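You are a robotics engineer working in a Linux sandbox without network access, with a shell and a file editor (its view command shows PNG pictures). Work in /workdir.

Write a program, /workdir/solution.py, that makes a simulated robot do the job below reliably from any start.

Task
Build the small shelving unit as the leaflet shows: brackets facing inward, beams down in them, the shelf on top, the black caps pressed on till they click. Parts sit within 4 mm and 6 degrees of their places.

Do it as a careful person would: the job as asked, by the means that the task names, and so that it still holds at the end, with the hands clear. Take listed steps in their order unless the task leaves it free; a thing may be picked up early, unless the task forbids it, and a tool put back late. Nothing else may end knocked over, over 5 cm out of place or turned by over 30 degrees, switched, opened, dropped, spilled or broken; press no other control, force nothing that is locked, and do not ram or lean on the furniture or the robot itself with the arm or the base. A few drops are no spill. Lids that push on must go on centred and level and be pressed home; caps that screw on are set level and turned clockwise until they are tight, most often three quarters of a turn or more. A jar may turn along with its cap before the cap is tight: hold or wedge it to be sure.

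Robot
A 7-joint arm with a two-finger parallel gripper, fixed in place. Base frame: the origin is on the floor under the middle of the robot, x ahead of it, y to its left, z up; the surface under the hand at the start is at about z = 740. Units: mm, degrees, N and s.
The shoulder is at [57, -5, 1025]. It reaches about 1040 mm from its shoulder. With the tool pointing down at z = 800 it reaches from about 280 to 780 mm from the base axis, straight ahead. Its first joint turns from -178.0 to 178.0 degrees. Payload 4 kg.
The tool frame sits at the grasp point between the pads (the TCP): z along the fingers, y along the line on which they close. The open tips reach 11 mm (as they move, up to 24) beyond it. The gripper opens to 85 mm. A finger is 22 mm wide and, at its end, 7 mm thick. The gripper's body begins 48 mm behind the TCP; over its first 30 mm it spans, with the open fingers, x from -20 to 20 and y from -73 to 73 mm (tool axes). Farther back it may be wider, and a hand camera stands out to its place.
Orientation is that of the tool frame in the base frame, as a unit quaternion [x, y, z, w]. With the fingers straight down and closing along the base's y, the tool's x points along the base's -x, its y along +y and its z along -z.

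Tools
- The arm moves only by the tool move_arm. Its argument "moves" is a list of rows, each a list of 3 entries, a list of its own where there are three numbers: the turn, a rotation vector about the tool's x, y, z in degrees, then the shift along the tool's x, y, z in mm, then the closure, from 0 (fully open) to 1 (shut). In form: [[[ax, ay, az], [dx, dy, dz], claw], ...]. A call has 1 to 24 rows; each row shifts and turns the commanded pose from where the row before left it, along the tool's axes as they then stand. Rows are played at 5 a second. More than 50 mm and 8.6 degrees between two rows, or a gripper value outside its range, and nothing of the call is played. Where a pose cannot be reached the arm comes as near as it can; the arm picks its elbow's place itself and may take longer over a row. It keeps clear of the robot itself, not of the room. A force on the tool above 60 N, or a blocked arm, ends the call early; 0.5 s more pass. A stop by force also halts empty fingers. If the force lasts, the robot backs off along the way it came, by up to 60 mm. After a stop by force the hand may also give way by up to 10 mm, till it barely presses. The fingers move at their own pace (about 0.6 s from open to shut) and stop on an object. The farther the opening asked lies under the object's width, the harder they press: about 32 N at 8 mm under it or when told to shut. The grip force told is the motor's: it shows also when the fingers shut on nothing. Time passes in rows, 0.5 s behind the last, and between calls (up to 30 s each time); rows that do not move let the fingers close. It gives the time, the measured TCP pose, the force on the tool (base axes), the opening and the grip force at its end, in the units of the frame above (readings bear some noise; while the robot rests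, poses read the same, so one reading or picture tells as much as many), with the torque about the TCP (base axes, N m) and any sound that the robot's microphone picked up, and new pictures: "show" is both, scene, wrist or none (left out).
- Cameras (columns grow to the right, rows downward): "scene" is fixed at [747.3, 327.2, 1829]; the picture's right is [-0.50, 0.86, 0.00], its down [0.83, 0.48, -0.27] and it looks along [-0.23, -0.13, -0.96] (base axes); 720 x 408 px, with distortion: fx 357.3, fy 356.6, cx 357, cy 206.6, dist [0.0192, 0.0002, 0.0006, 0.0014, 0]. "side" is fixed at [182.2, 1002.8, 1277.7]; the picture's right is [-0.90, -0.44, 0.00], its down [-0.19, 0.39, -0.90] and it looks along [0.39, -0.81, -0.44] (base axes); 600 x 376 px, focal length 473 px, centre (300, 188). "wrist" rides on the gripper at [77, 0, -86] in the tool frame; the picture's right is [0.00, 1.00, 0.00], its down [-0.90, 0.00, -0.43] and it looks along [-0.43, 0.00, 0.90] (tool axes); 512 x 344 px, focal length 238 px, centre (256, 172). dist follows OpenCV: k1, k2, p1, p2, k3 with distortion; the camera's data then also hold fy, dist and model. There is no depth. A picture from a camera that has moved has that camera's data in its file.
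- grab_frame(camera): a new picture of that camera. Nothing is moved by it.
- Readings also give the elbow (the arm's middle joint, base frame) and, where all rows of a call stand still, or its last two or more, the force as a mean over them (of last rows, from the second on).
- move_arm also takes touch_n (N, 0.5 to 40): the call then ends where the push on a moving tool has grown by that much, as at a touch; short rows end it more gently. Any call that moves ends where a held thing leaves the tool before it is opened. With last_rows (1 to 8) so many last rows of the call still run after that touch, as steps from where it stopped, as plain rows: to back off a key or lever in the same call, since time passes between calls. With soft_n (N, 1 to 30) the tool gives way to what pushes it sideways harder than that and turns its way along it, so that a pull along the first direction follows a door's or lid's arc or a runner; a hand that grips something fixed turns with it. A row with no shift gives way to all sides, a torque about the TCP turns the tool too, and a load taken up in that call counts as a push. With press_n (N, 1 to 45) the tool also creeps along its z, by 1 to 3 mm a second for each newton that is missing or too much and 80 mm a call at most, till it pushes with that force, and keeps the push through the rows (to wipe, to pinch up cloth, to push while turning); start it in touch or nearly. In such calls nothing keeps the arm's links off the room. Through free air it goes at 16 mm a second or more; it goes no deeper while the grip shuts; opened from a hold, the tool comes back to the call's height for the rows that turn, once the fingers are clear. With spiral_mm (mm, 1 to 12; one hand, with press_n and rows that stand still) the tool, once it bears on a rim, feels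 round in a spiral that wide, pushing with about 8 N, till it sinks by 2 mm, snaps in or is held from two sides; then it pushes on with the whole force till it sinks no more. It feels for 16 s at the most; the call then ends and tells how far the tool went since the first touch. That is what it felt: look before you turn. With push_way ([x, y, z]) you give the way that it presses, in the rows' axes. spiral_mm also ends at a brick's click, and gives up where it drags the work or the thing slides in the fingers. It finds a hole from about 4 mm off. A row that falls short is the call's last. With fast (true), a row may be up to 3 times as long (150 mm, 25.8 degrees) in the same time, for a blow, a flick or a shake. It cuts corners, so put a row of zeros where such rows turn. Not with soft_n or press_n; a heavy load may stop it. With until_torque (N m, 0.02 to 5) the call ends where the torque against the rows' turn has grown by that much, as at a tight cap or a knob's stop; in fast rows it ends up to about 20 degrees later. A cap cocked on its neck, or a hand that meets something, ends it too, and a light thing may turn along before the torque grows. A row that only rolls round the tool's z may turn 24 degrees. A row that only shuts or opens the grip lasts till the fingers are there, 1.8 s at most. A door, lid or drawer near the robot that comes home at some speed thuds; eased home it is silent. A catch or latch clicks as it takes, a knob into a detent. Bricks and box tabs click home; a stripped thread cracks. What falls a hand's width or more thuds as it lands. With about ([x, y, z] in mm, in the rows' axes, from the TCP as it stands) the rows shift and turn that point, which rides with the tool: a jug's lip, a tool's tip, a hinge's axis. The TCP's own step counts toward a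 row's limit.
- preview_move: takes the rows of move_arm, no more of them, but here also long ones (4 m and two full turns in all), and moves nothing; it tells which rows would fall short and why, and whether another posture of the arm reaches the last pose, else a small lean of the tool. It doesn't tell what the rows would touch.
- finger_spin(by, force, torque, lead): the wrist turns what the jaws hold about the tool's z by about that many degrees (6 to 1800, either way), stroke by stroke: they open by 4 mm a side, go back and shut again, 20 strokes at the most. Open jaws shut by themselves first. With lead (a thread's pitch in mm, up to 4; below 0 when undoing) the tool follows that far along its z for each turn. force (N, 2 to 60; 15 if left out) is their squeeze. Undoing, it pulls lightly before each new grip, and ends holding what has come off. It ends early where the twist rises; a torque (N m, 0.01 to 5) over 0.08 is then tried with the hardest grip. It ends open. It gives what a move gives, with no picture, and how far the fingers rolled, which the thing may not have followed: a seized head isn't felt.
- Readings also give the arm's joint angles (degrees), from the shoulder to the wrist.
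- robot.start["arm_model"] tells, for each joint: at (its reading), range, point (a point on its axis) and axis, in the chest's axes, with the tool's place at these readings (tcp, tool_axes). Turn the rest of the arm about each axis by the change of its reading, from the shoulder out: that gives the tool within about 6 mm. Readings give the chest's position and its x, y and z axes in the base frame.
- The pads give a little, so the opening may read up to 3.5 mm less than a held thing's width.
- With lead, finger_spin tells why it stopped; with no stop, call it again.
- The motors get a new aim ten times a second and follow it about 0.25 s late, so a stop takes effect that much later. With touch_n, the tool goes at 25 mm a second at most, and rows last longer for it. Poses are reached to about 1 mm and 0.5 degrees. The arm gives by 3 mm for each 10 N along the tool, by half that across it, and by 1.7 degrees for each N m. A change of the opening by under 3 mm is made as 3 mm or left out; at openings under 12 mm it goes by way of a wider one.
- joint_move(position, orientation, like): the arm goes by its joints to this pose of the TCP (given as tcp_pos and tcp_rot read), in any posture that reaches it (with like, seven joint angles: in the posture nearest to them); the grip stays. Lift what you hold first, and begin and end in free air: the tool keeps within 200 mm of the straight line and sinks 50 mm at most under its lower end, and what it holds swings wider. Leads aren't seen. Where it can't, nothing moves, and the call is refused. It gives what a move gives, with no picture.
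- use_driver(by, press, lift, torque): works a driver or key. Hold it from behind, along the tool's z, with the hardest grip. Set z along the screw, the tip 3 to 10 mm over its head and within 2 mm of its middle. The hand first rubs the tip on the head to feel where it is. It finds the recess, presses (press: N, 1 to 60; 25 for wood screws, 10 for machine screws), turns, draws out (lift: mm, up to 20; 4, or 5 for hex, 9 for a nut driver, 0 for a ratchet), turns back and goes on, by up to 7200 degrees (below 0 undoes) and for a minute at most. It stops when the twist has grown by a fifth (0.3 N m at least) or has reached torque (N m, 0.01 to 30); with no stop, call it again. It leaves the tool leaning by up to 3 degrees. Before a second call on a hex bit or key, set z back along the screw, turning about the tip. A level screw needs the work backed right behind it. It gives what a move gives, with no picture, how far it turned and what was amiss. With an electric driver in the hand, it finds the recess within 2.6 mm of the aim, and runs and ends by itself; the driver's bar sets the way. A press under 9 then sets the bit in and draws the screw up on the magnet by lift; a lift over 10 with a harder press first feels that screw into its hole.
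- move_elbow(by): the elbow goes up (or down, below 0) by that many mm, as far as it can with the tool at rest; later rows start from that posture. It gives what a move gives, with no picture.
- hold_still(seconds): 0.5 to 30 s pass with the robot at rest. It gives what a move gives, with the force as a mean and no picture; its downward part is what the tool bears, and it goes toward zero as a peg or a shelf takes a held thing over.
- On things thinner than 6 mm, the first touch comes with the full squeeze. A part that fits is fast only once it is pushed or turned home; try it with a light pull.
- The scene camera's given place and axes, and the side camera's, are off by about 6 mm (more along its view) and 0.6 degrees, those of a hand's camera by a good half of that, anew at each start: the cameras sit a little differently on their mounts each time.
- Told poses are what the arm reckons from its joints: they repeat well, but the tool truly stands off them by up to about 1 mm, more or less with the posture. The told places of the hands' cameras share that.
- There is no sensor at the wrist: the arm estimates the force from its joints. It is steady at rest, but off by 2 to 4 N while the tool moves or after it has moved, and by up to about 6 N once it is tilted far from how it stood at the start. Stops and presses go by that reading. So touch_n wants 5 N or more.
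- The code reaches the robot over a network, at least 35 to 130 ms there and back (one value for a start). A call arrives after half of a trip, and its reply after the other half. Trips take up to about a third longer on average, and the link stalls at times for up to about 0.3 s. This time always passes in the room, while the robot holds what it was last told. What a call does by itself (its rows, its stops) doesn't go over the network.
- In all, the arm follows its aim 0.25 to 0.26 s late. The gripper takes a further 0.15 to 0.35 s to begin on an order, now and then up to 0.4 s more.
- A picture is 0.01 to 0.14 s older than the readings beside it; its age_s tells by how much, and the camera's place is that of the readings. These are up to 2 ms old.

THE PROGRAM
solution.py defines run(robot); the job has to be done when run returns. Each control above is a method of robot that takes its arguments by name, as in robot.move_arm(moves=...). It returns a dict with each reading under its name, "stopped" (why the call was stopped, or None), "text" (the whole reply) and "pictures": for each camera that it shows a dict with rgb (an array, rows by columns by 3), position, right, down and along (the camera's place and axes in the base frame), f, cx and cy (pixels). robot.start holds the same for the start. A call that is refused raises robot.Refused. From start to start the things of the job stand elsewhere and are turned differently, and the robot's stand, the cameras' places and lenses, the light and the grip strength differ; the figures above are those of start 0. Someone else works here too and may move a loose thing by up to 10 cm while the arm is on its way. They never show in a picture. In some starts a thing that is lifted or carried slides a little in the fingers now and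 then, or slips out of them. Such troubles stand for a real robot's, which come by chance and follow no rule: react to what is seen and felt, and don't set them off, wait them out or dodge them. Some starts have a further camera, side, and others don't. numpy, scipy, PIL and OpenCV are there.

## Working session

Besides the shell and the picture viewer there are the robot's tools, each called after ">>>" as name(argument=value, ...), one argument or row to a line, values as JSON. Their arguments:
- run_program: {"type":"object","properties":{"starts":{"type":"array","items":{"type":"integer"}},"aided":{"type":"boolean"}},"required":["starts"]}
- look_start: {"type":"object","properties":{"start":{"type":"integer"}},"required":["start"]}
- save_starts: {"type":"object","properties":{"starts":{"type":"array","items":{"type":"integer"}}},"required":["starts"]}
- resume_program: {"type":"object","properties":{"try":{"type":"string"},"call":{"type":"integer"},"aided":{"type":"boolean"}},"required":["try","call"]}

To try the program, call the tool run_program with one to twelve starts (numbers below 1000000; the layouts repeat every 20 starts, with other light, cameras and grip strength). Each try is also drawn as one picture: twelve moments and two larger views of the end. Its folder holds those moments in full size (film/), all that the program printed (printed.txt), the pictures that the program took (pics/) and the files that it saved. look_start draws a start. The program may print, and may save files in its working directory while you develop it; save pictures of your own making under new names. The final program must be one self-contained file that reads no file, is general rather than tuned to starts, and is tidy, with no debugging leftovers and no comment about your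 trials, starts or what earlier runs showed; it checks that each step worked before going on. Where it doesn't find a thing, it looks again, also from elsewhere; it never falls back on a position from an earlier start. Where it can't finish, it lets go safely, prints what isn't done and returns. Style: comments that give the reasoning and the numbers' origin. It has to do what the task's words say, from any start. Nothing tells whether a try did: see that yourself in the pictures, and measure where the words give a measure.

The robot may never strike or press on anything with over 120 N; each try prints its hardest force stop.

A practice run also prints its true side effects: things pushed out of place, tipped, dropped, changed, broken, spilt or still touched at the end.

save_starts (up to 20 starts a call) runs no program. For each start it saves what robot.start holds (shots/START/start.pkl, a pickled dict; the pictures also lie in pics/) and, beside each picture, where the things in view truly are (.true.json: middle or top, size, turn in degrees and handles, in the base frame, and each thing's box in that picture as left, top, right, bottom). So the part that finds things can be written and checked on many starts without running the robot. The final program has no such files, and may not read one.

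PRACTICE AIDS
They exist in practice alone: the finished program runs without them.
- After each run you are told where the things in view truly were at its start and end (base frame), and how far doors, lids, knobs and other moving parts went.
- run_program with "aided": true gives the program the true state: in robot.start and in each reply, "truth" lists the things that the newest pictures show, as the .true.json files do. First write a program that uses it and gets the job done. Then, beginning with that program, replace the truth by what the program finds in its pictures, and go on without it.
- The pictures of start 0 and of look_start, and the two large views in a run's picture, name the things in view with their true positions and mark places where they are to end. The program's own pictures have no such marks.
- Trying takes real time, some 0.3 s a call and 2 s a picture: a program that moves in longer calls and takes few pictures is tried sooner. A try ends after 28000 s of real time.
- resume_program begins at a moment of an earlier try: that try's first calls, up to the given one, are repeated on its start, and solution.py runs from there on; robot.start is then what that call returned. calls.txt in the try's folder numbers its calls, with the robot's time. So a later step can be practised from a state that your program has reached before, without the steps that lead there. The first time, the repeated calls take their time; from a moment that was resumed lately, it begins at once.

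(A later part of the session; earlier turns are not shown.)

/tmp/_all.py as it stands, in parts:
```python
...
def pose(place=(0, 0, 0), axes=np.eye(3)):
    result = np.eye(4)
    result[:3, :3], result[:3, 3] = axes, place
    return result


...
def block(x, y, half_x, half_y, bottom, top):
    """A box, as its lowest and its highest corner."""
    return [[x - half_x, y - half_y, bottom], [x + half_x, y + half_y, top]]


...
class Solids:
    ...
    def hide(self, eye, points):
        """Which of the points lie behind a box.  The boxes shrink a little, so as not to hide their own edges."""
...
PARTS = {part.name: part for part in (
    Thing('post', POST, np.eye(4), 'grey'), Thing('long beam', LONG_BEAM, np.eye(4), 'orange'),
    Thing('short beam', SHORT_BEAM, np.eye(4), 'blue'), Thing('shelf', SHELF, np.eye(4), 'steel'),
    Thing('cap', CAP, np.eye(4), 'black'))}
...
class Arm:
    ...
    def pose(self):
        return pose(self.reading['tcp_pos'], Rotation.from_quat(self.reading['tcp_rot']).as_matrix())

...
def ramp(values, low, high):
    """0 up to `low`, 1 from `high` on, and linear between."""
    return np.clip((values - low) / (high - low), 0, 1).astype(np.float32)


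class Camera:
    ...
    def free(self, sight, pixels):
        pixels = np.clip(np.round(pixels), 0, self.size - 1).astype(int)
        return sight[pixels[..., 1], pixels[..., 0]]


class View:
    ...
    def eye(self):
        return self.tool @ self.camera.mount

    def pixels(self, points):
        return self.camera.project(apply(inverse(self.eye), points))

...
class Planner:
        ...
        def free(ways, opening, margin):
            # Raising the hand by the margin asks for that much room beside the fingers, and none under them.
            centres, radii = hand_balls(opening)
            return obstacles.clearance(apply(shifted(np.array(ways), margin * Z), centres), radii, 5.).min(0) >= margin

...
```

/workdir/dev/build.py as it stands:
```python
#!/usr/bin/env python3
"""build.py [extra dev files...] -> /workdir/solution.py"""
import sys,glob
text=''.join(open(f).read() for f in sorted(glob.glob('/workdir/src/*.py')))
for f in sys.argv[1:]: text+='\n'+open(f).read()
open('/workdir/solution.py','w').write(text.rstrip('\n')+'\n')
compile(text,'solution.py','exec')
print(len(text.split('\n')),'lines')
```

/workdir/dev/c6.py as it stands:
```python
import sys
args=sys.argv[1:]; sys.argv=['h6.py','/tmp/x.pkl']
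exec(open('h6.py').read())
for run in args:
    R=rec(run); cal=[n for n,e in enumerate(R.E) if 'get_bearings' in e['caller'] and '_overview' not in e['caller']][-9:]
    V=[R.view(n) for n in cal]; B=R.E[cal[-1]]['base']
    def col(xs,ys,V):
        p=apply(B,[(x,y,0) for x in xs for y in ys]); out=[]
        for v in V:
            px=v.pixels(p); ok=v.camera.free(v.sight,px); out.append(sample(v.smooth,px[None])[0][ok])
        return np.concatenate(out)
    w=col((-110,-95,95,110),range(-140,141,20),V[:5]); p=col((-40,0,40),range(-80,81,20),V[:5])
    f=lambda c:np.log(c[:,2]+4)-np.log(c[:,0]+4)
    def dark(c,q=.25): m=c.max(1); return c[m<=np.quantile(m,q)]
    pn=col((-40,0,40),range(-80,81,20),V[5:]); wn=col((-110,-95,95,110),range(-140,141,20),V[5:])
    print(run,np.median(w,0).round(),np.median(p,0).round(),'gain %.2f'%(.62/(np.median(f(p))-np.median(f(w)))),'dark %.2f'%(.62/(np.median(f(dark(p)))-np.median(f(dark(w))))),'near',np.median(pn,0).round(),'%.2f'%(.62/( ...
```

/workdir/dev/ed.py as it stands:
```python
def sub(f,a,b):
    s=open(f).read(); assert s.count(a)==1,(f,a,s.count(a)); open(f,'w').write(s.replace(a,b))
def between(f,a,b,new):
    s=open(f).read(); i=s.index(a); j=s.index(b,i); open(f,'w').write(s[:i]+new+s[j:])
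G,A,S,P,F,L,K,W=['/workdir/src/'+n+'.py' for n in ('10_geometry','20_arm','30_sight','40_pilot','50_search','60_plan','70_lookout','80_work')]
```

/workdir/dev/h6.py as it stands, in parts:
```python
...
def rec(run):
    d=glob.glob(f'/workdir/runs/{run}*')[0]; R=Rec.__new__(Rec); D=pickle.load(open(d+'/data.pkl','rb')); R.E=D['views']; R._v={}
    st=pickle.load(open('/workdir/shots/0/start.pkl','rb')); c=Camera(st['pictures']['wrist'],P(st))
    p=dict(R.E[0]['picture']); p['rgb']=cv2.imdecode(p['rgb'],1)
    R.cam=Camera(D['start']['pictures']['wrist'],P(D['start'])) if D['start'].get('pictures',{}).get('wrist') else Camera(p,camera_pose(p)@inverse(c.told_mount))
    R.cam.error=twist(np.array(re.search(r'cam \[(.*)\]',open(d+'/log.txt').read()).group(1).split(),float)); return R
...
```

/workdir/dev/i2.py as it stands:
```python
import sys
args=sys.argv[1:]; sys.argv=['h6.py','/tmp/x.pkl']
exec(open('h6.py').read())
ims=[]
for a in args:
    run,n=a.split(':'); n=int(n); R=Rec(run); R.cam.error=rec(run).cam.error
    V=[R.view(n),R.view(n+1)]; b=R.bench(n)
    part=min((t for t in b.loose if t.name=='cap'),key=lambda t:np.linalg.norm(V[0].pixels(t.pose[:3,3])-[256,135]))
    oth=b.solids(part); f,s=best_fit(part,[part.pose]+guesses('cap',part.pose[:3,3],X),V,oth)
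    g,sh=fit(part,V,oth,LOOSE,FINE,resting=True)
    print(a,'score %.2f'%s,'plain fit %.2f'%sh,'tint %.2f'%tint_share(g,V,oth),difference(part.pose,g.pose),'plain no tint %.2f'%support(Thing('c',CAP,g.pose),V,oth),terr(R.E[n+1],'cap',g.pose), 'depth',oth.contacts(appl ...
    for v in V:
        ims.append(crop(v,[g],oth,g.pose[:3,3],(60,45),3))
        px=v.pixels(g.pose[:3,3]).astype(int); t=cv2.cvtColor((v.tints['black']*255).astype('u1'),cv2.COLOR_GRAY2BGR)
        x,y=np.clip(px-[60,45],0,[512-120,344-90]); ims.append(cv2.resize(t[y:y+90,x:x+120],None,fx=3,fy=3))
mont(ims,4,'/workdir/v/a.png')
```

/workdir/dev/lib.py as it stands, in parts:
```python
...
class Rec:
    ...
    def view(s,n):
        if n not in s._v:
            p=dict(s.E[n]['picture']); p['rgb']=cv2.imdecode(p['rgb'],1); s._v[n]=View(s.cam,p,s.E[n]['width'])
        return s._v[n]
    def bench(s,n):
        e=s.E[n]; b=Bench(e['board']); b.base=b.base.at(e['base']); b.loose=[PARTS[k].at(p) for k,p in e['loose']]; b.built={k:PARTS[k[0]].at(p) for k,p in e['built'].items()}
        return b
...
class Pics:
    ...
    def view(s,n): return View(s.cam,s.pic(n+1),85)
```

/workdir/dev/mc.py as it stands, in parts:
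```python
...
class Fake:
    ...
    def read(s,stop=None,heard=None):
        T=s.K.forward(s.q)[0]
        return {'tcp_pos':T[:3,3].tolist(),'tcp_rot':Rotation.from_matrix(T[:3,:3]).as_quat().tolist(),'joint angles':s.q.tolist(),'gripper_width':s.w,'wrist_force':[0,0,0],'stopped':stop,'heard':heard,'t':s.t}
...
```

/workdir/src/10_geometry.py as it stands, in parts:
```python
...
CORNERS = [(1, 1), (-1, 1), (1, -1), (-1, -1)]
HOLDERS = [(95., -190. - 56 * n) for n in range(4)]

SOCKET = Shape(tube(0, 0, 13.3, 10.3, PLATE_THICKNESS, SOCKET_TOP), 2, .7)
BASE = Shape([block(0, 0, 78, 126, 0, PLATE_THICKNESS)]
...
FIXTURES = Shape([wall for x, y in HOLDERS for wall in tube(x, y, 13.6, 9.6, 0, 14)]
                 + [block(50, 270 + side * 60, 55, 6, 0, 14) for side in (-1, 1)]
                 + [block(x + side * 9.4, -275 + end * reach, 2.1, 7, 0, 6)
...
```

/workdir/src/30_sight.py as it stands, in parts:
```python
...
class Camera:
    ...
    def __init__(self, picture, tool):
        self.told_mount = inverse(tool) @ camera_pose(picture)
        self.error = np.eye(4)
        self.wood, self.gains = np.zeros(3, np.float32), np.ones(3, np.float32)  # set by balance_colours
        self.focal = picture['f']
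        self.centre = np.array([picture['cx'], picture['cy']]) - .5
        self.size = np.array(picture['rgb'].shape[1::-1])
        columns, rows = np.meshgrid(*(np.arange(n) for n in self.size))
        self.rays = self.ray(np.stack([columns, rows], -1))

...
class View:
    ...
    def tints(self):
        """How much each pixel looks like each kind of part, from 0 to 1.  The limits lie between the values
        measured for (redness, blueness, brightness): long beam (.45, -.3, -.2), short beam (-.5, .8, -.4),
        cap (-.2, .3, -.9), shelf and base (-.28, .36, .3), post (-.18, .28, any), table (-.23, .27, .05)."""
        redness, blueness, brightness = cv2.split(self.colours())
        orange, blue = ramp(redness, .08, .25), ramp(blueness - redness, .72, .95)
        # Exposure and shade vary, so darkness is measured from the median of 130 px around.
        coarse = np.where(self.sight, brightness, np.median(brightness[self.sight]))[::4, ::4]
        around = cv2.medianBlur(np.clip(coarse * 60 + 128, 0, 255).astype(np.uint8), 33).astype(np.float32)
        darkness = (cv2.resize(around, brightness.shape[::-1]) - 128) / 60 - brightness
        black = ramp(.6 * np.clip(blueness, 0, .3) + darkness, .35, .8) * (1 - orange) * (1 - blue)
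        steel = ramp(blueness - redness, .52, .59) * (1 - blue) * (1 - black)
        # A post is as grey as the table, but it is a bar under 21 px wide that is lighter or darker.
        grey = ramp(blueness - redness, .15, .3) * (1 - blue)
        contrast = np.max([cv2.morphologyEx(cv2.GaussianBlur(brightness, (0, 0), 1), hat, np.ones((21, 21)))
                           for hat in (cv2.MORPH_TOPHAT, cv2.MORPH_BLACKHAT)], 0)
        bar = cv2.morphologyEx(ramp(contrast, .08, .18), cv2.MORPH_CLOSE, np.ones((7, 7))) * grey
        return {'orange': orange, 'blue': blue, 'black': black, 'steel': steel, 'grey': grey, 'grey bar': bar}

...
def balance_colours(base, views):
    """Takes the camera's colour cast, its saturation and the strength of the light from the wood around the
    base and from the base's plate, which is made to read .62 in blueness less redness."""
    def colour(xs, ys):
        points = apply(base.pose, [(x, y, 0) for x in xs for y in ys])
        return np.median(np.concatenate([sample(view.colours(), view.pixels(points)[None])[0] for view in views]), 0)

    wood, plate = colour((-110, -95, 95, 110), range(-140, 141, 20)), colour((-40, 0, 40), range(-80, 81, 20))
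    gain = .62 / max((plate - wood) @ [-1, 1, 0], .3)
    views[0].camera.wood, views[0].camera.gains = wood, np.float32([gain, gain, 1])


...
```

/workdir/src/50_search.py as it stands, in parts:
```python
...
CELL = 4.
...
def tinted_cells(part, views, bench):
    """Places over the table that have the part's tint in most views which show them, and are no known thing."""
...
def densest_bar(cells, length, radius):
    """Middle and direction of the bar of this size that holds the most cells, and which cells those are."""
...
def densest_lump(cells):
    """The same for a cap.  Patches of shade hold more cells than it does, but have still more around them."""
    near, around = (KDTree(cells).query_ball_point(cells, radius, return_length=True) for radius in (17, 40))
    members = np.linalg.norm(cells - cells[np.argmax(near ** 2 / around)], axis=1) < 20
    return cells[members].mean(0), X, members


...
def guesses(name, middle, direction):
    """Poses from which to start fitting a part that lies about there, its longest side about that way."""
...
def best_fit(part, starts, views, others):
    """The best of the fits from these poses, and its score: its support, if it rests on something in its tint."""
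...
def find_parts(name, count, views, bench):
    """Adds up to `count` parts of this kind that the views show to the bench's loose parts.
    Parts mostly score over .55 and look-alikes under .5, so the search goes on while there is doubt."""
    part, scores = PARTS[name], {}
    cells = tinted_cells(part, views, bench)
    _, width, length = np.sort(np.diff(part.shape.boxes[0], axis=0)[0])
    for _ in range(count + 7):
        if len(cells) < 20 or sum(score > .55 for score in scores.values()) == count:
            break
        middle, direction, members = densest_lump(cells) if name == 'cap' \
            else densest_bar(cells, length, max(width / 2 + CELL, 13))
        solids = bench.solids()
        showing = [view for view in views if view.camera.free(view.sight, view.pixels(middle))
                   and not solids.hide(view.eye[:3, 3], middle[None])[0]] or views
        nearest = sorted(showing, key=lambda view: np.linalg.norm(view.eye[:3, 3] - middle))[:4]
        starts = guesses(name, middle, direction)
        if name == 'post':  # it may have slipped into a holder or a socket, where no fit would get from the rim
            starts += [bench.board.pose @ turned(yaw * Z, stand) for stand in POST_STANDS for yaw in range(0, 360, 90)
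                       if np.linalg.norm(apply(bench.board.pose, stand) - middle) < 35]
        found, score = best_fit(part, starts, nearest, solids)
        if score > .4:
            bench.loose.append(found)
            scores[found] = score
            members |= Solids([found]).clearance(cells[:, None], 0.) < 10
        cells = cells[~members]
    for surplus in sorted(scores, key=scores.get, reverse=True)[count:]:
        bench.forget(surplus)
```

```bash
cd /workdir/dev; sed -i "s/if 'get_bearings' in e\['caller'\]/if {'locate_base','get_bearings'} \& set(e['caller'])/" c6.py; python3 c6.py $(cd ../runs; ls -d 024_* 029_* 021_start36 022_start42)
```

```text
021_start36 [221. 185. 141.] [222. 242. 254.] gain 1.12 dark 1.07 near [183. 202. 220.] 0.98 wood -0.42 dark -0.42 near -0.44
022_start42 [168. 147. 117.] [177. 201. 221.] gain 1.06 dark 1.06 near [136. 156. 175.] 0.97 wood -0.37 dark -0.37 near -0.39
024_start303 [197. 160. 112.] [202. 215. 223.] gain 0.98 dark 0.98 near [157. 168. 177.] 0.89 wood -0.53 dark -0.54 near -0.56
024_start304 [175. 137.  91.] [180. 186. 182.] gain 0.98 dark 0.96 near [130. 135. 134.] 0.91 wood -0.62 dark -0.63 near -0.65
024_start305 [185. 152. 107.] [188. 206. 216.] gain 0.92 dark 0.94 near [170. 186. 196.] 0.91 wood -0.53 dark -0.52 near -0.54
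024_start306 [229. 195. 149.] [230. 250. 254.] gain 1.18 dark 1.03 near [183. 208. 232.] 0.93 wood -0.42 dark -0.44 near -0.44
024_start308 [170. 136.  96.] [172. 182. 193.] gain 0.93 dark 0.91 near [149. 160. 171.] 0.88 wood -0.55 dark -0.57 near -0.57
024_start309 [194. 168. 132.] [209. 233. 254.] gain 1.09 dark 1.02 near [160. 184. 207.] 0.93 wood -0.39 dark -0.40 near -0.42
024_start320 [182. 160. 120.] [191. 221. 240.] gain 0.97 dark 0.93 near [146. 172. 191.] 0.90 wood -0.41 dark -0.43 near -0.43
024_start42 [167. 147. 117.] [176. 202. 221.] gain 1.06 dark 1.06 near [136. 156. 174.] 0.96 wood -0.37 dark -0.37 near -0.39
029_start410 [171. 148. 110.] [173. 198. 216.] gain 0.96 dark 0.94 near [145. 167. 182.] 0.93 wood -0.42 dark -0.44 near -0.45
029_start411 [163. 133. 101.] [166. 178. 197.] gain 1.00 dark 0.99 near [130. 141. 156.] 0.96 wood -0.46 dark -0.46 near -0.47
029_start413 [254. 222. 167.] [255. 255. 255.] gain 1.55 dark 1.39 near [209. 229. 248.] 1.02 wood -0.40 dark -0.45 near -0.44
029_start414 [144. 114.  79.] [141. 154. 166.] gain 0.87 dark 0.84 near [131. 144. 157.] 0.83 wood -0.56 dark -0.58 near -0.57
029_start415 [165. 134.  95.] [175. 188. 194.] gain 1.00 dark 0.99 near [137. 148. 156.] 0.90 wood -0.52 dark -0.53 near -0.55
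029_start416 [158. 128.  95.] [159. 171. 183.] gain 1.02 dark 1.05 near [116. 126. 134.] 0.92 wood -0.48 dark -0.48 near -0.53
029_start417 [172. 146. 107.] [178. 198. 211.] gain 1.00 dark 0.98 near [137. 154. 166.] 0.93 wood -0.45 dark -0.47 near -0.47
029_start419 [236. 195. 149.] [237. 254. 255.] gain 1.20 dark 1.14 near [196. 214. 237.] 0.94 wood -0.45 dark -0.46 near -0.47
```

```bash
cd /workdir/dev; python3 - <<'E'
from ed import *
sub(S,"""        self.wood, self.gains = np.zeros(3, np.float32), np.ones(3, np.float32)  # set by balance_colours
""","""        self.wood, self.gains, self.steel = np.zeros(3, np.float32), np.ones(3, np.float32), .62  # see balance_colours
""")
sub(S,"steel = ramp(blueness - redness, .52, .59) * (1 - blue) * (1 - black)","steel = ramp(blueness - redness - self.camera.steel, -.1, -.03) * (1 - blue) * (1 - black)")
sub(S,"""    gain = .62 / max((plate - wood) @ [-1, 1, 0], .3)
    views[0].camera.wood, views[0].camera.gains = wood, np.float32([gain, gain, 1])
""","""    camera, coldness = views[0].camera, max((plate - wood) @ [-1, 1, 0], .3)
    gain = min(.62 / coldness, 1.1)  # cameras differ by a tenth; a paler plate is overexposed, and so is the shelf
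    camera.wood, camera.gains, camera.steel = wood, np.float32([gain, gain, 1]), gain * coldness
""")
E
awk 'length>120' ../src/*; python3 i2.py 029_start413:146 029_start413:156; cat j5.py
```

```text
029_start413:146 score 0.66 plain fit 0.66 tint 0.98 [ 0.94  0.31  0.    0.03  0.01 -0.26] plain no tint 0.76 [-0.26 -0.31  1.07] depth 0.007607739976374539
029_start413:156 score 0.63 plain fit 0.70 tint 0.86 [-0.19  0.46  0.29 -0.32 -0.24  0.42] plain no tint 0.80 [-0.31 -0.74  0.9 ] depth 0.02110400684884972
from lib import *
import lib
_bf=best_fit; tries=[]
def bf(p,s,v,o):
    r=_bf(p,s,v,o); tries.append(round(float(r[1]),2)); return r
lib.best_fit=bf
for d in sorted(glob.glob('/workdir/runs/0[12]*/data.pkl'))[int(sys.argv[1])::2]:
    name=d.split('/')[-2]
    if name[:3] not in('015','017','019','020','021'): continue
    R=Rec(name); S=[n for n,e in enumerate(R.E) if 'survey' in e['caller']]
    groups=[list(g) for g in np.split(S,np.flatnonzero(np.diff(S)>1)+1)]
    for g in groups:
        g=(list(range(5))+g) if g[0]<12 else g[:9]
        B=R.bench(g[-1]); V=[R.view(n) for n in g]; n0=len(B.loose); tries.clear(); out=[]
        T={(t['name'],tuple(np.round(np.array(t['centre'])/3))):t for n in g for t in R.E[n]['truth'] or []}.values()
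        for nm in ('post','shelf','long beam','short beam','cap'):
            miss=sum(p[0]==nm for p in PLACES)-sum(t.name==nm for t in B.things())
            if miss>0:
                k=len(B.loose); find_parts(nm,miss,V,B)
                if len(B.loose)-k<miss: out.append('MISS '+nm)
                for t in B.loose[k:]:
                    c=apply(t.pose,(t.shape.corners.min(0)+t.shape.corners.max(0))/2)
                    e=min([np.linalg.norm(c-x['centre']) for x in T if x['name'].endswith(nm)],default=999)
                    if e>5: out.append('%s err %.0f'%(nm,e))
        if out or len(tries)>len(B.loose)-n0: print(name,g[-1],out,tries,flush=True)
        R._v={}
print('done')
```

```bash
cd /workdir/dev; sed -i "s/not in('015','017','019','020','021')/not in sys.argv[2:]/; s/g=(list(range(5))+g) if g\[0\]<12 else g\[:9\]/g=g[:9]/; s/if 'survey' in e\['caller'\]\]/if '_overview' in e['caller']]/" j5.py; sed -i "s/        g=g\[:9\]/        g=(list(range(5))+g) if g[0]<12 else g[:9]/" j5.py; (python3 j5.py 0 024 029 > /tmp/j0 2>&1 & python3 j5.py 1 024 029 > /tmp/j1 2>&1; wait); cat /tmp/j0 /tmp/j1
```

```text
029_start410 14 ['long beam err 6'] [0.88, 0.77, 0.57, 0.7, 0.79, 0.79, 0.87, 0.82, 0.68]
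029_start413 14 [] [0.0, 0.0, 0.36, 0.0, 0.0, 0.0, 0.83, 0.66, 0.67, 0.8, 0.8, 0.84, 0.87, 0.75, 0.83]
029_start413 70 ['long beam err 5'] [0.53, 0.3, 0.0, 0.0, 0.0, 0.33, 0.0]
done
024_start306 14 [] [0.0, 0.83, 0.81, 0.7, 0.76, 0.86, 0.82, 0.73, 0.85, 0.86]
029_start419 14 [] [0.0, 0.0, 0.25, 0.0, 0.0, 0.82, 0.6, 0.49, 0.0, 0.33, 0.33, 0.0, 0.0, 0.0, 0.63, 0.71, 0.74, 0.77, 0.78, 0.77]
done
```

```bash
cd /workdir/dev; python3 - <<'E'
from ed import *
sub(G,"""HOLDERS = [(95., -190. - 56 * n) for n in range(4)]
""","""HOLDERS = [(95., -190. - 56 * n) for n in range(4)]
RAILS = (50., 270., 14.)  # the middle between their tops
""")
sub(G,"[block(50, 270 + side * 60, 55, 6, 0, 14) for side in (-1, 1)]","[block(RAILS[0], RAILS[1] + side * 60, 55, 6, 0, RAILS[2]) for side in (-1, 1)]")
between(F,"    part, scores = PARTS[name], {}\n","        starts = guesses(name, middle, direction)",'''    def nearest_views(point):
        showing = [view for view in views if view.camera.free(view.sight, view.pixels(point))
                   and not solids.hide(view.eye[:3, 3], point[None])[0]] or views
        return sorted(showing, key=lambda view: np.linalg.norm(view.eye[:3, 3] - point))[:4]

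    part, scores, solids = PARTS[name], {}, bench.solids()
    if name == 'shelf':  # in glaring light the whole table has its tint, so its rails are looked at first
        on_rails = bench.board.pose @ pose(RAILS)
        found, score = best_fit(part, [on_rails], nearest_views(on_rails[:3, 3]), solids)
        if score > .6:
            bench.loose.append(found)
            return
    cells = tinted_cells(part, views, bench)
    _, width, length = np.sort(np.diff(part.shape.boxes[0], axis=0)[0])
    for _ in range(count + 7):
        if len(cells) < 20 or sum(score > .55 for score in scores.values()) == count:
            break
        middle, direction, members = densest_lump(cells) if name == 'cap' \\
            else densest_bar(cells, length, max(width / 2 + CELL, 13))
''')
sub(F,"found, score = best_fit(part, starts, nearest, solids)","found, score = best_fit(part, starts, nearest_views(middle), solids)")
sub(F,"            scores[found] = score\n","            scores[found], solids = score, bench.solids()\n")
E
awk 'length>120' ../src/*; sed -n '/^def find_parts/,$p' ../src/50_search.py;  (python3 j5.py 0 022 024 029 > /tmp/j0 2>&1 & python3 j5.py 1 022 024 029 > /tmp/j1 2>&1; wait); cat /tmp/j0 /tmp/j1
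```

```text
def find_parts(name, count, views, bench):
    """Adds up to `count` parts of this kind that the views show to the bench's loose parts.
    Parts mostly score over .55 and look-alikes under .5, so the search goes on while there is doubt."""
    def nearest_views(point):
        showing = [view for view in views if view.camera.free(view.sight, view.pixels(point))
                   and not solids.hide(view.eye[:3, 3], point[None])[0]] or views
        return sorted(showing, key=lambda view: np.linalg.norm(view.eye[:3, 3] - point))[:4]

    part, scores, solids = PARTS[name], {}, bench.solids()
    if name == 'shelf':  # in glaring light the whole table has its tint, so its rails are looked at first
        on_rails = bench.board.pose @ pose(RAILS)
        found, score = best_fit(part, [on_rails], nearest_views(on_rails[:3, 3]), solids)
        if score > .6:
            bench.loose.append(found)
            return
    cells = tinted_cells(part, views, bench)
    _, width, length = np.sort(np.diff(part.shape.boxes[0], axis=0)[0])
    for _ in range(count + 7):
        if len(cells) < 20 or sum(score > .55 for score in scores.values()) == count:
            break
        middle, direction, members = densest_lump(cells) if name == 'cap' \
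            else densest_bar(cells, length, max(width / 2 + CELL, 13))
        starts = guesses(name, middle, direction)
        if name == 'post':  # it may have slipped into a holder or a socket, where no fit would get from the rim
            starts += [bench.board.pose @ turned(yaw * Z, stand) for stand in POST_STANDS for yaw in range(0, 360, 90)
                       if np.linalg.norm(apply(bench.board.pose, stand) - middle) < 35]
        found, score = best_fit(part, starts, nearest_views(middle), solids)
        if score > .4:
            bench.loose.append(found)
            scores[found], solids = score, bench.solids()
            members |= Solids([found]).clearance(cells[:, None], 0.) < 10
        cells = cells[~members]
    for surplus in sorted(scores, key=scores.get, reverse=True)[count:]:
        bench.forget(surplus)


029_start410 14 ['long beam err 6'] [0.88, 0.77, 0.57, 0.7, 0.79, 0.79, 0.87, 0.82, 0.68]
029_start413 70 ['long beam err 5'] [0.53, 0.3, 0.0, 0.0, 0.0, 0.33, 0.0]
done
022_start39 131 [] [0.0, 0.0, 0.72]
022_start51 14 [] [0.82, 0.25, 0.62, 0.68, 0.81, 0.68, 0.79, 0.8, 0.77, 0.75]
029_start419 14 [] [0.82, 0.6, 0.49, 0.0, 0.33, 0.33, 0.0, 0.0, 0.0, 0.63, 0.71, 0.74, 0.77, 0.78, 0.77]
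done
```

```bash
cd /workdir; cp -r src src_bak24; python3 dev/build.py dev/rec.py && python3 -c "import ast;ast.parse(open('solution.py').read())"
```

```text
2186 lines
```

>>> run_program(
  starts=[520,521,522,527,532,538,543,546],
  aided=true,
)

```text
start 520: the program ran to its end; ended at 1817 s after 981 calls; force stops 0; side effects: none; picture: runs/030_start520/film.png
truly, at the start (base frame, mm): shelving post middle [614.0, -85.0, 829.0], turned -90.0 degrees; shelving post middle [614.0, -141.0, 829.0], turned -90.0 degrees; shelving post middle [614.0, -197.0, 829.0], turned -90.0 degrees; shelving post middle [614.0, -253.0, 829.0], turned -90.0 degrees; long beam middle [676.0, 18.0, 746.0], turned -91.0 degrees; long beam middle [491.0, -165.0, 760.0], turned -90.0 degrees; short beam middle [445.0, -165.0, 760.0], turned -90.0 degrees; short beam middle [399.0, -165.0, 760.0], turned -90.0 degrees; steel shelf middle [563.0, 380.0, 776.0], turned -90.0 degrees; post cap middle [548.0, 544.0, 748.0], turned -152.0 degrees; post cap middle [449.0, 397.0, 757.0], turned 165.0 degrees; post cap middle [363.0, 93.0, 753.0], turned -97.0 degrees; post cap middle [391.0, 363.0, 757.0], turned 32.0 degrees; shelving base middle [513.0, 110.0, 766.0], turned -90.0 degrees; shelving kit board middle [513.0, 110.0, 751.0], turned -90.0 degrees
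truly, at the end (base frame, mm): shelving post middle [570.0, 215.0, 837.0], turned 180.0 degrees; shelving post middle [457.0, 215.0, 837.0], turned -90.0 degrees; shelving post middle [570.0, 6.0, 837.0], turned 90.0 degrees; shelving post middle [456.0, 6.0, 837.0], turned 0.0 degrees; long beam middle [575.0, 110.0, 872.0], turned 90.0 degrees; long beam middle [452.0, 110.0, 872.0], turned -90.0 degrees; short beam middle [513.0, 220.0, 872.0], turned 180.0 degrees; short beam middle [513.0, 0.0, 872.0], turned 0.0 degrees; steel shelf middle [514.0, 111.0, 896.0], turned 90.0 degrees; post cap middle [451.0, 0.0, 917.0], turned 0.0 degrees; post cap middle [575.0, 0.0, 917.0], turned -180.0 degrees; post cap middle [575.0, 220.0, 917.0], turned -90.0 degrees; post cap middle [451.0, 220.0, 917.0], turned 0.0 degrees; shelving base middle [513.0, 110.0, 766.0], turned -90.0 degrees; shelving kit board middle [513.0, 110.0, 751.0], turned -90.0 degrees
Trying anew: the long beam has moved.
Trying anew: stopped in row 4: the held thing left the tool.
Trying anew: stopped in row 10: the held thing left the tool.
Trying anew: stopped in row 10: the held thing left the tool.
The unit is built.

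start 521: the program ran to its end; ended at 1142 s after 646 calls; force stops 0; side effects: none; picture: runs/030_start521/film.png
truly, at the start (base frame, mm): shelving post middle [514.0, -185.0, 829.0], turned -90.0 degrees; shelving post middle [514.0, -241.0, 829.0], turned -90.0 degrees; shelving post middle [514.0, -297.0, 829.0], turned -90.0 degrees; shelving post middle [514.0, -353.0, 829.0], turned -90.0 degrees; long beam middle [438.0, -265.0, 760.0], turned -90.0 degrees; long beam middle [391.0, -265.0, 760.0], turned -90.0 degrees; short beam middle [304.0, -191.0, 760.0], turned -133.0 degrees; short beam middle [472.0, -317.0, 760.0], turned 92.0 degrees; steel shelf middle [463.0, 280.0, 776.0], turned -90.0 degrees; post cap middle [323.0, 379.0, 757.0], turned 61.0 degrees; post cap middle [339.0, 322.0, 757.0], turned -131.0 degrees; post cap middle [286.0, 210.0, 757.0], turned -8.0 degrees; post cap middle [285.0, 53.0, 757.0], turned -158.0 degrees
truly, at the end (base frame, mm): shelving post middle [470.0, 114.0, 837.0], turned -180.0 degrees; shelving post middle [356.0, 115.0, 837.0], turned -90.0 degrees; shelving post middle [470.0, -94.0, 837.0], turned 90.0 degrees; shelving post middle [356.0, -94.0, 837.0], turned 0.0 degrees; long beam middle [351.0, 10.0, 872.0], turned -90.0 degrees; long beam middle [475.0, 10.0, 872.0], turned -90.0 degrees; short beam middle [413.0, 120.0, 872.0], turned 180.0 degrees; short beam middle [413.0, -100.0, 872.0], turned -180.0 degrees; steel shelf middle [413.0, 10.0, 896.0], turned 90.0 degrees; post cap middle [475.0, -99.0, 917.0], turned -90.0 degrees; post cap middle [351.0, 120.0, 917.0], turned -180.0 degrees; post cap middle [475.0, 120.0, 917.0], turned 180.0 degrees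; post cap middle [351.0, -100.0, 917.0], turned -89.0 degrees; shelving base middle [413.0, 10.0, 766.0], turned -90.0 degrees; shelving kit board middle [413.0, 10.0, 751.0], turned -90.0 degrees
Trying anew: the fingers did not get hold of the cap.
Trying anew: the cap is not where it was.
The unit is built.

start 522: the program ran to its end; ended at 1891 s after 1056 calls; force stops 0; side effects: none; picture: runs/030_start522/film.png
truly, at the start (base frame, mm): shelving post middle [514.0, -135.0, 829.0], turned -90.0 degrees; shelving post middle [514.0, -191.0, 829.0], turned -90.0 degrees; shelving post middle [514.0, -247.0, 829.0], turned -90.0 degrees; shelving post middle [514.0, -303.0, 829.0], turned -90.0 degrees; long beam middle [438.0, -215.0, 760.0], turned -90.0 degrees; long beam middle [391.0, -215.0, 760.0], turned -90.0 degrees; short beam middle [314.0, -328.0, 760.0], turned 144.0 degrees; short beam middle [547.0, -44.0, 760.0], turned -123.0 degrees; steel shelf middle [463.0, 330.0, 776.0], turned -90.0 degrees; post cap middle [302.0, 473.0, 753.0], turned 30.0 degrees; post cap middle [305.0, 396.0, 757.0], turned 179.0 degrees; post cap middle [317.0, 243.0, 757.0], turned 96.0 degrees; post cap middle [261.0, 261.0, 753.0], turned 45.0 degrees; shelving base middle [413.0, 60.0, 766.0], turned -90.0 degrees; shelving kit board middle [413.0, 60.0, 751.0], turned -90.0 degrees; shelving leaflet middle [708.0, 315.0, 873.0], turned -98.0 degrees
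truly, at the end (base frame, mm): shelving post middle [470.0, 165.0, 837.0], turned -180.0 degrees; shelving post middle [356.0, 164.0, 837.0], turned -90.0 degrees; shelving post middle [470.0, -44.0, 837.0], turned 90.0 degrees; shelving post middle [357.0, -44.0, 837.0], turned 0.0 degrees; long beam middle [351.0, 60.0, 872.0], turned -90.0 degrees; long beam middle [475.0, 60.0, 872.0], turned -90.0 degrees; short beam middle [413.0, -50.0, 872.0], turned 0.0 degrees; short beam middle [413.0, 170.0, 872.0], turned 0.0 degrees; steel shelf middle [413.0, 60.0, 896.0], turned -90.0 degrees; post cap middle [475.0, -50.0, 917.0], turned -90.0 degrees; post cap middle [351.0, 170.0, 917.0], turned 90.0 degrees; post cap middle [475.0, 170.0, 917.0], turned -180.0 degrees; post cap middle [351.0, -50.0, 917.0], turned 0.0 degrees; shelving base middle [413.0, 60.0, 766.0], turned -90.0 degrees; shelving kit board middle [413.0, 60.0, 751.0], turned -90.0 degrees
Trying anew: the held thing left the tool.
Trying anew: stopped in row 2: the held thing left the tool.
Trying anew: the held thing left the tool.
Trying anew: stopped in row 1: the held thing left the tool.
Trying anew: the fingers did not get hold of the cap.
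Trying anew: stopped in row 18: the held thing left the tool.
Trying anew: the cap is not where it was.
Trying anew: the held thing left the tool.
The unit is built.

start 527: the program ran to its end; ended at 1244 s after 691 calls; force stops 0; side effects: none; picture: runs/030_start527/film.png
truly, at the start (base frame, mm): shelving post middle [664.0, -36.0, 829.0], turned -90.0 degrees; shelving post middle [664.0, -92.0, 829.0], turned -90.0 degrees; shelving post middle [664.0, -148.0, 829.0], turned -90.0 degrees; shelving post middle [664.0, -204.0, 829.0], turned -90.0 degrees; long beam middle [428.0, 72.0, 760.0], turned 86.0 degrees; long beam middle [497.0, -226.0, 760.0], turned 9.0 degrees; short beam middle [532.0, -40.0, 760.0], turned -168.0 degrees; short beam middle [561.0, -119.0, 760.0], turned 16.0 degrees; steel shelf middle [613.0, 430.0, 776.0], turned -90.0 degrees; post cap middle [524.0, 598.0, 748.0], turned -17.0 degrees; post cap middle [460.0, 534.0, 757.0], turned 73.0 degrees; post cap middle [413.0, 357.0, 754.0], turned -109.0 degrees; post cap middle [430.0, 441.0, 757.0], turned -54.0 degrees; shelving base middle [563.0, 160.0, 766.0], turned -90.0 degrees; shelving kit board middle [563.0, 160.0, 751.0], turned -90.0 degrees
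truly, at the end (base frame, mm): shelving post middle [620.0, 264.0, 837.0], turned 180.0 degrees; shelving post middle [507.0, 264.0, 837.0], turned -90.0 degrees; shelving post middle [619.0, 56.0, 837.0], turned 90.0 degrees; shelving post middle [507.0, 55.0, 837.0], turned 0.0 degrees; long beam middle [625.0, 159.0, 872.0], turned -90.0 degrees; long beam middle [501.0, 160.0, 872.0], turned 90.0 degrees; short beam middle [563.0, 270.0, 872.0], turned 0.0 degrees; short beam middle [563.0, 50.0, 872.0], turned 0.0 degrees; steel shelf middle [563.0, 160.0, 896.0], turned 90.0 degrees; post cap middle [501.0, 50.0, 917.0], turned -90.0 degrees; post cap middle [625.0, 50.0, 917.0], turned 0.0 degrees; post cap middle [625.0, 270.0, 917.0], turned -90.0 degrees; post cap middle [501.0, 270.0, 917.0], turned 180.0 degrees; shelving base middle [563.0, 160.0, 766.0], turned -90.0 degrees; shelving kit board middle [563.0, 160.0, 751.0], turned -90.0 degrees
Trying anew: the short beam is not where it was.
The unit is built.

start 532: the program ran to its end; ended at 1593 s after 869 calls; force stops 0; side effects: none; picture: runs/030_start532/film.png
truly, at the start (base frame, mm): shelving post middle [714.0, -135.0, 829.0], turned -90.0 degrees; shelving post middle [714.0, -191.0, 829.0], turned -90.0 degrees; shelving post middle [714.0, -247.0, 829.0], turned -90.0 degrees; shelving post middle [714.0, -303.0, 829.0], turned -90.0 degrees; long beam middle [638.0, -215.0, 760.0], turned -90.0 degrees; long beam middle [591.0, -215.0, 760.0], turned -90.0 degrees; short beam middle [545.0, -215.0, 760.0], turned -90.0 degrees; short beam middle [461.0, -240.0, 758.0], turned -122.0 degrees; steel shelf middle [591.0, 314.0, 773.0], turned 0.0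 degrees; post cap middle [606.0, 475.0, 753.0], turned 64.0 degrees; post cap middle [508.0, 419.0, 757.0], turned -49.0 degrees; post cap middle [491.0, 43.0, 757.0], turned -113.0 degrees; post cap middle [500.0, 159.0, 757.0], turned 124.0 degrees; shelving base middle [613.0, 60.0, 766.0], turned -90.0 degrees; shelving kit board middle [613.0, 60.0, 751.0], turned -90.0 degrees
truly, at the end (base frame, mm): shelving post middle [669.0, 165.0, 837.0], turned -180.0 degrees; shelving post middle [556.0, 164.0, 837.0], turned -90.0 degrees; shelving post middle [670.0, -44.0, 837.0], turned 90.0 degrees; shelving post middle [556.0, -44.0, 837.0], turned 0.0 degrees; long beam middle [551.0, 60.0, 872.0], turned -90.0 degrees; long beam middle [675.0, 60.0, 872.0], turned -90.0 degrees; short beam middle [612.0, 170.0, 872.0], turned -180.0 degrees; short beam middle [613.0, -49.0, 872.0], turned 180.0 degrees; steel shelf middle [613.0, 60.0, 896.0], turned -90.0 degrees; post cap middle [675.0, -49.0, 917.0], turned 90.0 degrees; post cap middle [551.0, 170.0, 917.0], turned -180.0 degrees; post cap middle [551.0, -50.0, 917.0], turned 90.0 degrees; post cap middle [675.0, 170.0, 917.0], turned 90.0 degrees; shelving base middle [613.0, 60.0, 766.0], turned -90.0 degrees; shelving kit board middle [613.0, 60.0, 751.0], turned -90.0 degrees
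Trying anew: the fingers did not get hold of the cap.
Trying anew: stopped in row 11: the held thing left the tool.
Trying anew: the cap is not where it was.
Trying anew: stopped in row 15: the held thing left the tool.
The unit is built.

start 538: the program ran to its end; ended at 1081 s after 611 calls; force stops 0; side effects: none; picture: runs/030_start538/film.png
truly, at the start (base frame, mm): shelving post middle [714.0, -86.0, 829.0], turned -90.0 degrees; shelving post middle [714.0, -142.0, 829.0], turned -90.0 degrees; shelving post middle [714.0, -198.0, 829.0], turned -90.0 degrees; shelving post middle [714.0, -254.0, 829.0], turned -90.0 degrees; long beam middle [638.0, -165.0, 760.0], turned -90.0 degrees; long beam middle [591.0, -165.0, 760.0], turned -90.0 degrees; short beam middle [512.0, -260.0, 760.0], turned 141.0 degrees; short beam middle [464.0, 45.0, 759.0], turned 28.0 degrees; steel shelf middle [663.0, 380.0, 776.0], turned -90.0 degrees; post cap middle [588.0, 544.0, 748.0], turned -114.0 degrees; post cap middle [509.0, 538.0, 748.0], turned -10.0 degrees; post cap middle [545.0, 348.0, 757.0], turned 92.0 degrees; post cap middle [462.0, 361.0, 753.0], turned -88.0 degrees; shelving base middle [613.0, 110.0, 766.0], turned -90.0 degrees; shelving kit board middle [613.0, 110.0, 751.0], turned -90.0 degrees
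truly, at the end (base frame, mm): shelving post middle [670.0, 215.0, 837.0], turned -180.0 degrees; shelving post middle [556.0, 214.0, 837.0], turned -90.0 degrees; shelving post middle [669.0, 5.0, 837.0], turned 90.0 degrees; shelving post middle [557.0, 6.0, 837.0], turned 0.0 degrees; long beam middle [675.0, 109.0, 872.0], turned -90.0 degrees; long beam middle [551.0, 110.0, 872.0], turned -90.0 degrees; short beam middle [613.0, 0.0, 872.0], turned 180.0 degrees; short beam middle [613.0, 220.0, 872.0], turned 0.0 degrees; steel shelf middle [613.0, 110.0, 896.0], turned -90.0 degrees; post cap middle [675.0, 0.0, 917.0], turned 180.0 degrees; post cap middle [552.0, 0.0, 917.0], turned -91.0 degrees; post cap middle [675.0, 220.0, 917.0], turned 0.0 degrees; post cap middle [551.0, 220.0, 917.0], turned -180.0 degrees; shelving base middle [613.0, 110.0, 766.0], turned -90.0 degrees; shelving kit board middle [613.0, 110.0, 751.0], turned -90.0 degrees
The unit is built.

start 543: the program ran to its end; ended at 1582 s after 863 calls; force stops 0; side effects: none; picture: runs/030_start543/film.png
truly, at the start (base frame, mm): shelving post middle [614.0, -135.0, 829.0], turned -90.0 degrees; shelving post middle [614.0, -191.0, 829.0], turned -90.0 degrees; shelving post middle [614.0, -247.0, 829.0], turned -90.0 degrees; shelving post middle [614.0, -303.0, 829.0], turned -90.0 degrees; long beam middle [538.0, -215.0, 760.0], turned -90.0 degrees; long beam middle [491.0, -215.0, 760.0], turned -90.0 degrees; short beam middle [406.0, -228.0, 760.0], turned -169.0 degrees; short beam middle [358.0, -9.0, 746.0], turned 91.0 degrees; steel shelf middle [563.0, 330.0, 776.0], turned -90.0 degrees; post cap middle [574.0, 489.0, 748.0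], turned -51.0 degrees; post cap middle [460.0, 412.0, 757.0], turned 71.0 degrees; post cap middle [404.0, 223.0, 757.0], turned 95.0 degrees; post cap middle [641.0, 169.0, 757.0], turned 70.0 degrees; shelving base middle [513.0, 60.0, 766.0], turned -90.0 degrees; shelving kit board middle [513.0, 60.0, 751.0], turned -90.0 degrees
truly, at the end (base frame, mm): shelving post middle [570.0, 165.0, 837.0], turned -180.0 degrees; shelving post middle [457.0, 164.0, 837.0], turned -90.0 degrees; shelving post middle [570.0, -44.0, 837.0], turned 90.0 degrees; shelving post middle [456.0, -44.0, 837.0], turned 0.0 degrees; long beam middle [451.0, 60.0, 872.0], turned -90.0 degrees; long beam middle [575.0, 60.0, 872.0], turned -90.0 degrees; short beam middle [513.0, 170.0, 872.0], turned 0.0 degrees; short beam middle [513.0, -50.0, 872.0], turned 180.0 degrees; steel shelf middle [513.0, 60.0, 896.0], turned -90.0 degrees; post cap middle [575.0, -50.0, 917.0], turned 90.0 degrees; post cap middle [451.0, 170.0, 917.0], turned -180.0 degrees; post cap middle [575.0, 170.0, 917.0], turned 90.0 degrees; post cap middle [451.0, -49.0, 917.0], turned -180.0 degrees; shelving base middle [513.0, 60.0, 766.0], turned -90.0 degrees; shelving kit board middle [513.0, 60.0, 751.0], turned -90.0 degrees
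Trying anew: the held thing left the tool.
Trying anew: the short beam has moved.
The unit is built.

start 546: the program ran to its end; ended at 1078 s after 624 calls; force stops 0; side effects: none; picture: runs/030_start546/film.png
truly, at the start (base frame, mm): shelving post middle [514.0, -236.0, 829.0], turned -90.0 degrees; shelving post middle [514.0, -292.0, 829.0], turned -90.0 degrees; shelving post middle [514.0, -348.0, 829.0], turned -90.0 degrees; shelving post middle [514.0, -404.0, 829.0], turned -90.0 degrees; long beam middle [438.0, -315.0, 760.0], turned -90.0 degrees; long beam middle [391.0, -315.0, 760.0], turned -90.0 degrees; short beam middle [345.0, -315.0, 760.0], turned -90.0 degrees; short beam middle [264.0, -185.0, 758.0], turned -54.0 degrees; steel shelf middle [463.0, 230.0, 776.0], turned -90.0 degrees; post cap middle [395.0, 393.0, 748.0], turned -21.0 degrees; post cap middle [343.0, 359.0, 757.0], turned -81.0 degrees; post cap middle [268.0, 83.0, 756.0], turned 51.0 degrees; post cap middle [282.0, -97.0, 757.0], turned -4.0 degrees; shelving leaflet middle [750.0, 286.0, 873.0], turned -76.0 degrees; shelving base middle [413.0, -40.0, 766.0], turned -90.0 degrees; shelving kit board middle [413.0, -40.0, 751.0], turned -90.0 degrees
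truly, at the end (base frame, mm): shelving post middle [470.0, 64.0, 837.0], turned -180.0 degrees; shelving post middle [357.0, 64.0, 837.0], turned -90.0 degrees; shelving post middle [470.0, -144.0, 837.0], turned 90.0 degrees; shelving post middle [356.0, -145.0, 837.0], turned 0.0 degrees; long beam middle [351.0, -40.0, 872.0], turned -90.0 degrees; long beam middle [475.0, -40.0, 872.0], turned -90.0 degrees; short beam middle [413.0, -150.0, 872.0], turned 0.0 degrees; short beam middle [413.0, 69.0, 872.0], turned 0.0 degrees; steel shelf middle [413.0, -39.0, 896.0], turned 90.0 degrees; post cap middle [475.0, -150.0, 917.0], turned -1.0 degrees; post cap middle [351.0, 70.0, 917.0], turned 0.0 degrees; post cap middle [475.0, 70.0, 917.0], turned 0.0 degrees; post cap middle [351.0, -150.0, 917.0], turned 90.0 degrees; shelving base middle [413.0, -40.0, 766.0], turned -90.0 degrees; shelving kit board middle [413.0, -40.0, 751.0], turned -90.0 degrees
The unit is built.
```

```bash
cd /workdir; cat > dev/miss.py <<'E'
import sys,re
args=sys.argv[1:]; sys.argv=['h6.py','/tmp/x.pkl']
exec(open('h6.py').read())
for d in [d for a in args for d in sorted(glob.glob(f'/workdir/runs/{a}*/log.txt'))]:
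    T=open(d).read().splitlines(); R=None
    for i,l in enumerate(T):
        m=re.search(r' v(\d+) +! step the (fingers did not get hold of the |)(cap|short beam|long beam|post|shelf)( has moved| is not where it was|$)',l)
        if not m: continue
        R=R or rec(d.split('/')[-2]); n=int(m.group(1)); name=m.group(3)
        def tr(k): return {tuple(np.round(t['centre']).astype(int).tolist()) for t in R.E[k]['truth'] or [] if t['name'].endswith(name) and 'base' not in t['name']}
        start={t for k in range(max(n-40,0),n-1) for t in tr(k)}
        new={t for k in range(n-1,min(n+12,len(R.E))) for t in tr(k) if all(np.linalg.norm(np.subtract(t,s))>3 for s in start) and t[2]<775}
        print(d.split('/')[-2],l[:7],l.split('step')[1],'| newly at',sorted(new)[:3],'| touch' if 'as much' in ' '.join(T[i-3:i]) else '')
E
cd dev; python3 miss.py 030 029
```

```text
030_start520  497.6   the long beam has moved | newly at [(705, 94, 746)] 
030_start521  985.1   the fingers did not get hold of the cap | newly at [(319, 282, 758), (320, 281, 757)] 
030_start521  994.5   the cap is not where it was | newly at [] 
030_start522 1389.3   the fingers did not get hold of the cap | newly at [(348, 506, 748), (354, -184, 757)] 
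030_start522 1539.5   the cap is not where it was | newly at [] 
030_start527  601.3   the short beam is not where it was | newly at [] 
030_start532  843.2   the fingers did not get hold of the cap | newly at [(498, 110, 757)] 
030_start532 1178.0   the cap is not where it was | newly at [] 
030_start543  978.5   the short beam has moved | newly at [] 
029_start411  824.9   the cap is not where it was | newly at [] 
029_start413  767.1   the short beam is not where it was | newly at [] 
029_start413 1019.0   the fingers did not get hold of the cap | newly at [(437, 256, 757)] 
029_start413 1117.1   the cap is not where it was | newly at [] 
029_start413 1165.8   the cap is not where it was | newly at [] 
029_start413 1266.3   the cap is not where it was | newly at [] 
```

```bash
cd /workdir/dev; cat > drops.py <<'E'
import sys,re,glob,collections
cnt=collections.Counter(); holds=collections.Counter()
for d in [d for a in sys.argv[1:] for d in sorted(glob.glob(f'/workdir/runs/{a}*/log.txt'))]:
    T=open(d).read().splitlines(); cur=None; before=None
    for i,l in enumerate(T):
        m=re.search(r'== (cap|short beam|long beam|post|shelf)',l)
        if m: cur=m.group(1)
        if ' confirm ' in l and '!' not in l: holds[cur]+=1
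        if '! step' in l and 'left the tool' in l:
            cnt[cur]+=1
            tcp=[x for x in T[i-3:i] if '! follow' in x or '! go' in x]
            at=re.findall(r'\] (\[[^]]*\])',tcp[0])[-1] if tcp else ''
            nxt=[x for x in T[i:] if 'inspect '+cur in x and '!' not in x]
            s=re.sub(r'\s+',' ',nxt[0].split('inspect ')[1]) if nxt else ''
            if cur!='cap': print(d.split('/')[-2][4:],at,'->',re.sub(r' x\[.*\| err \[[^]]*\]','',s))
print(cnt,holds)
E
python3 drops.py 019 020 021 022 024 029 030
```

```text
start17 [ 540.5 -214.3  959.6] -> long beam 0.46 [ 5.8 -276.2 9.3] tilt 114 yaw -90.0
start20 [483.5 -51.5 947.7] -> post 0.66 [ -73.2 -207.7 22.8] tilt 100 yaw 180.0
start20 [ 491.4 -165.   928.3] -> long beam 0.66 [ -22.4 -305.4 11. ] tilt 0 yaw -90.0
start20 [ 565.7 -215.4 1022.8] -> long beam 0.70 [ 42.9 -358.7 10.4] tilt 93 yaw -63.0
start20 [ 548.3 -234.7  818.3] -> long beam 0.59 [ 40.7 -358.1 10.5] tilt 92 yaw -72.0
start20 [ 530.9 -340.5  923.2] -> long beam 0.81 [ 92.9 -468.4 2. ] tilt 180 yaw -36.0
start20 [ 585.7 -293.3  988.1] -> long beam 0.80 [ 94. -466. 2.] tilt 180 yaw -31.0
start20 [ 625.  -366.3  806.2] -> long beam 0.56 [ 105.5 -452.2 2.4] tilt 94 yaw -28.0
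start30 [ 528.9  -75.6 1012.9] -> short beam 0.75 [ -36.3 -137.3 11. ] tilt 0 yaw -179.0
start17 [ 655.8   56.  1005.6] -> post 0.71 [91.2 -5.6 80. ] tilt 0 yaw 70.0
start17 [ 645.3 -157.1  972. ] -> post 0.71 [ 110.5 -146.1 22.3] tilt 93 yaw -97.0
start29 [ 558.3 -136.1  938.2] -> post 0.70 [ 95. -245.9 80. ] tilt 0 yaw -90.0
start29 [274.5 -81.8 892.4] -> long beam 0.74 [-154.9 -196.1 2.1] tilt 105 yaw 96.0
start45 [ 655.7 -209.9 1026.6] -> post 0.65 [ 97.8 -219.6 80. ] tilt 0 yaw -83.0
start46 [ 507.  -342.5  938.1] -> post 0.77 [ 95.5 -302.1 80. ] tilt 0 yaw -90.0
start46 [ 356.4 -287.1  966.5] -> short beam 0.63 [ -67.1 -273.3 11. ] tilt 0 yaw -90.0
start20 [ 600.8 -110.1  998.9] -> post 0.63 [ 149.9 -159.3 12. ] tilt 88 yaw 155.0
start34 [700.  -81.4 967.3] -> post 0.62 [ 164. -200.8 6. ] tilt 94 yaw 151.0
start34 [678.2  -1.  969.4] -> post 0.70 [ 93.7 -151.8 20.2] tilt 98 yaw 90.0
start34 [590.4 -93.  906.3] -> long beam 0.68 [ -52.6 -265.7 10.9] tilt 128 yaw -89.0
start38 [ 553.6 -190.5 1026.3] -> short beam 0.67 [ -57.5 -304.4 17. ] tilt 0 yaw -160.0
start39 [554.4 175.5 983.9] -> shelf 0.65 [ 48.1 241.8 16.4] tilt 2 yaw -108.0
start305 [ 689.4 -136.3  803.2] -> short beam 0.64 [ 124.2 -147.2 11. ] tilt 0 yaw 178.0
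start306 [ 391.3 -336.2  914.7] -> long beam 0.85 [ 25.2 -274.8 11. ] tilt 0 yaw -90.0
start306 [ 621.4 -158.   801.3] -> long beam 0.86 [ 207.1 -118.1 -3. ] tilt 90 yaw -86.0
start309 [ 486.8 -141.6  811.3] -> long beam 0.83 [ 25.1 -272.2 11. ] tilt 0 yaw -90.0
start309 [565.   47.3 988.3] -> short beam 0.79 [ 98.3 -79.3 6. ] tilt 90 yaw -91.0
start309 [412.2 -91.  964.4] -> short beam 0.64 [ -17.6 -254.6 10.1] tilt 90 yaw 107.0
start320 [ 511.5 -372.   845. ] -> long beam 0.68 [ -22.2 -274. 11. ] tilt 0 yaw -90.0
start320 [562.3 378.1 985.8] -> shelf 0.84 [ 50.7 269.1 14.1] tilt 0 yaw -90.0
start42 [ 390.8 -235.7  959.3] -> long beam 0.69 [ 25.2 -274.9 11. ] tilt 0 yaw -90.0
start42 [ 387.  -211.8 1025.9] -> short beam 0.60 [ -25.6 -270.8 11. ] tilt 0 yaw -119.0
start413 [ 515.8 -158.5  967.3] -> long beam 0.54 [ 24.5 -274.5 11. ] tilt 0 yaw -90.0
start520 [ 490.2 -143.6  929.4] -> long beam 0.66 [ -22.4 -248.7 11. ] tilt 0 yaw -90.0
start522 [ 510.    56.4 1004.8] -> post 0.74 [97.4 -7.4 80. ] tilt 0 yaw 70.0
start522 [ 507.5 -222.4  996.8] -> post 0.71 [ 96.2 -278.1 80. ] tilt 0 yaw -91.0
start543 [ 571.7  -83.7 1013.8] -> short beam 0.70 [ 59.9 -145.4 11. ] tilt 180 yaw -167.0
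Counter({'cap': 27, 'long beam': 16, 'post': 11, 'short beam': 8, 'shelf': 2}) Counter({'cap': 326, 'post': 244, 'long beam': 151, 'short beam': 131, 'shelf': 53})
```

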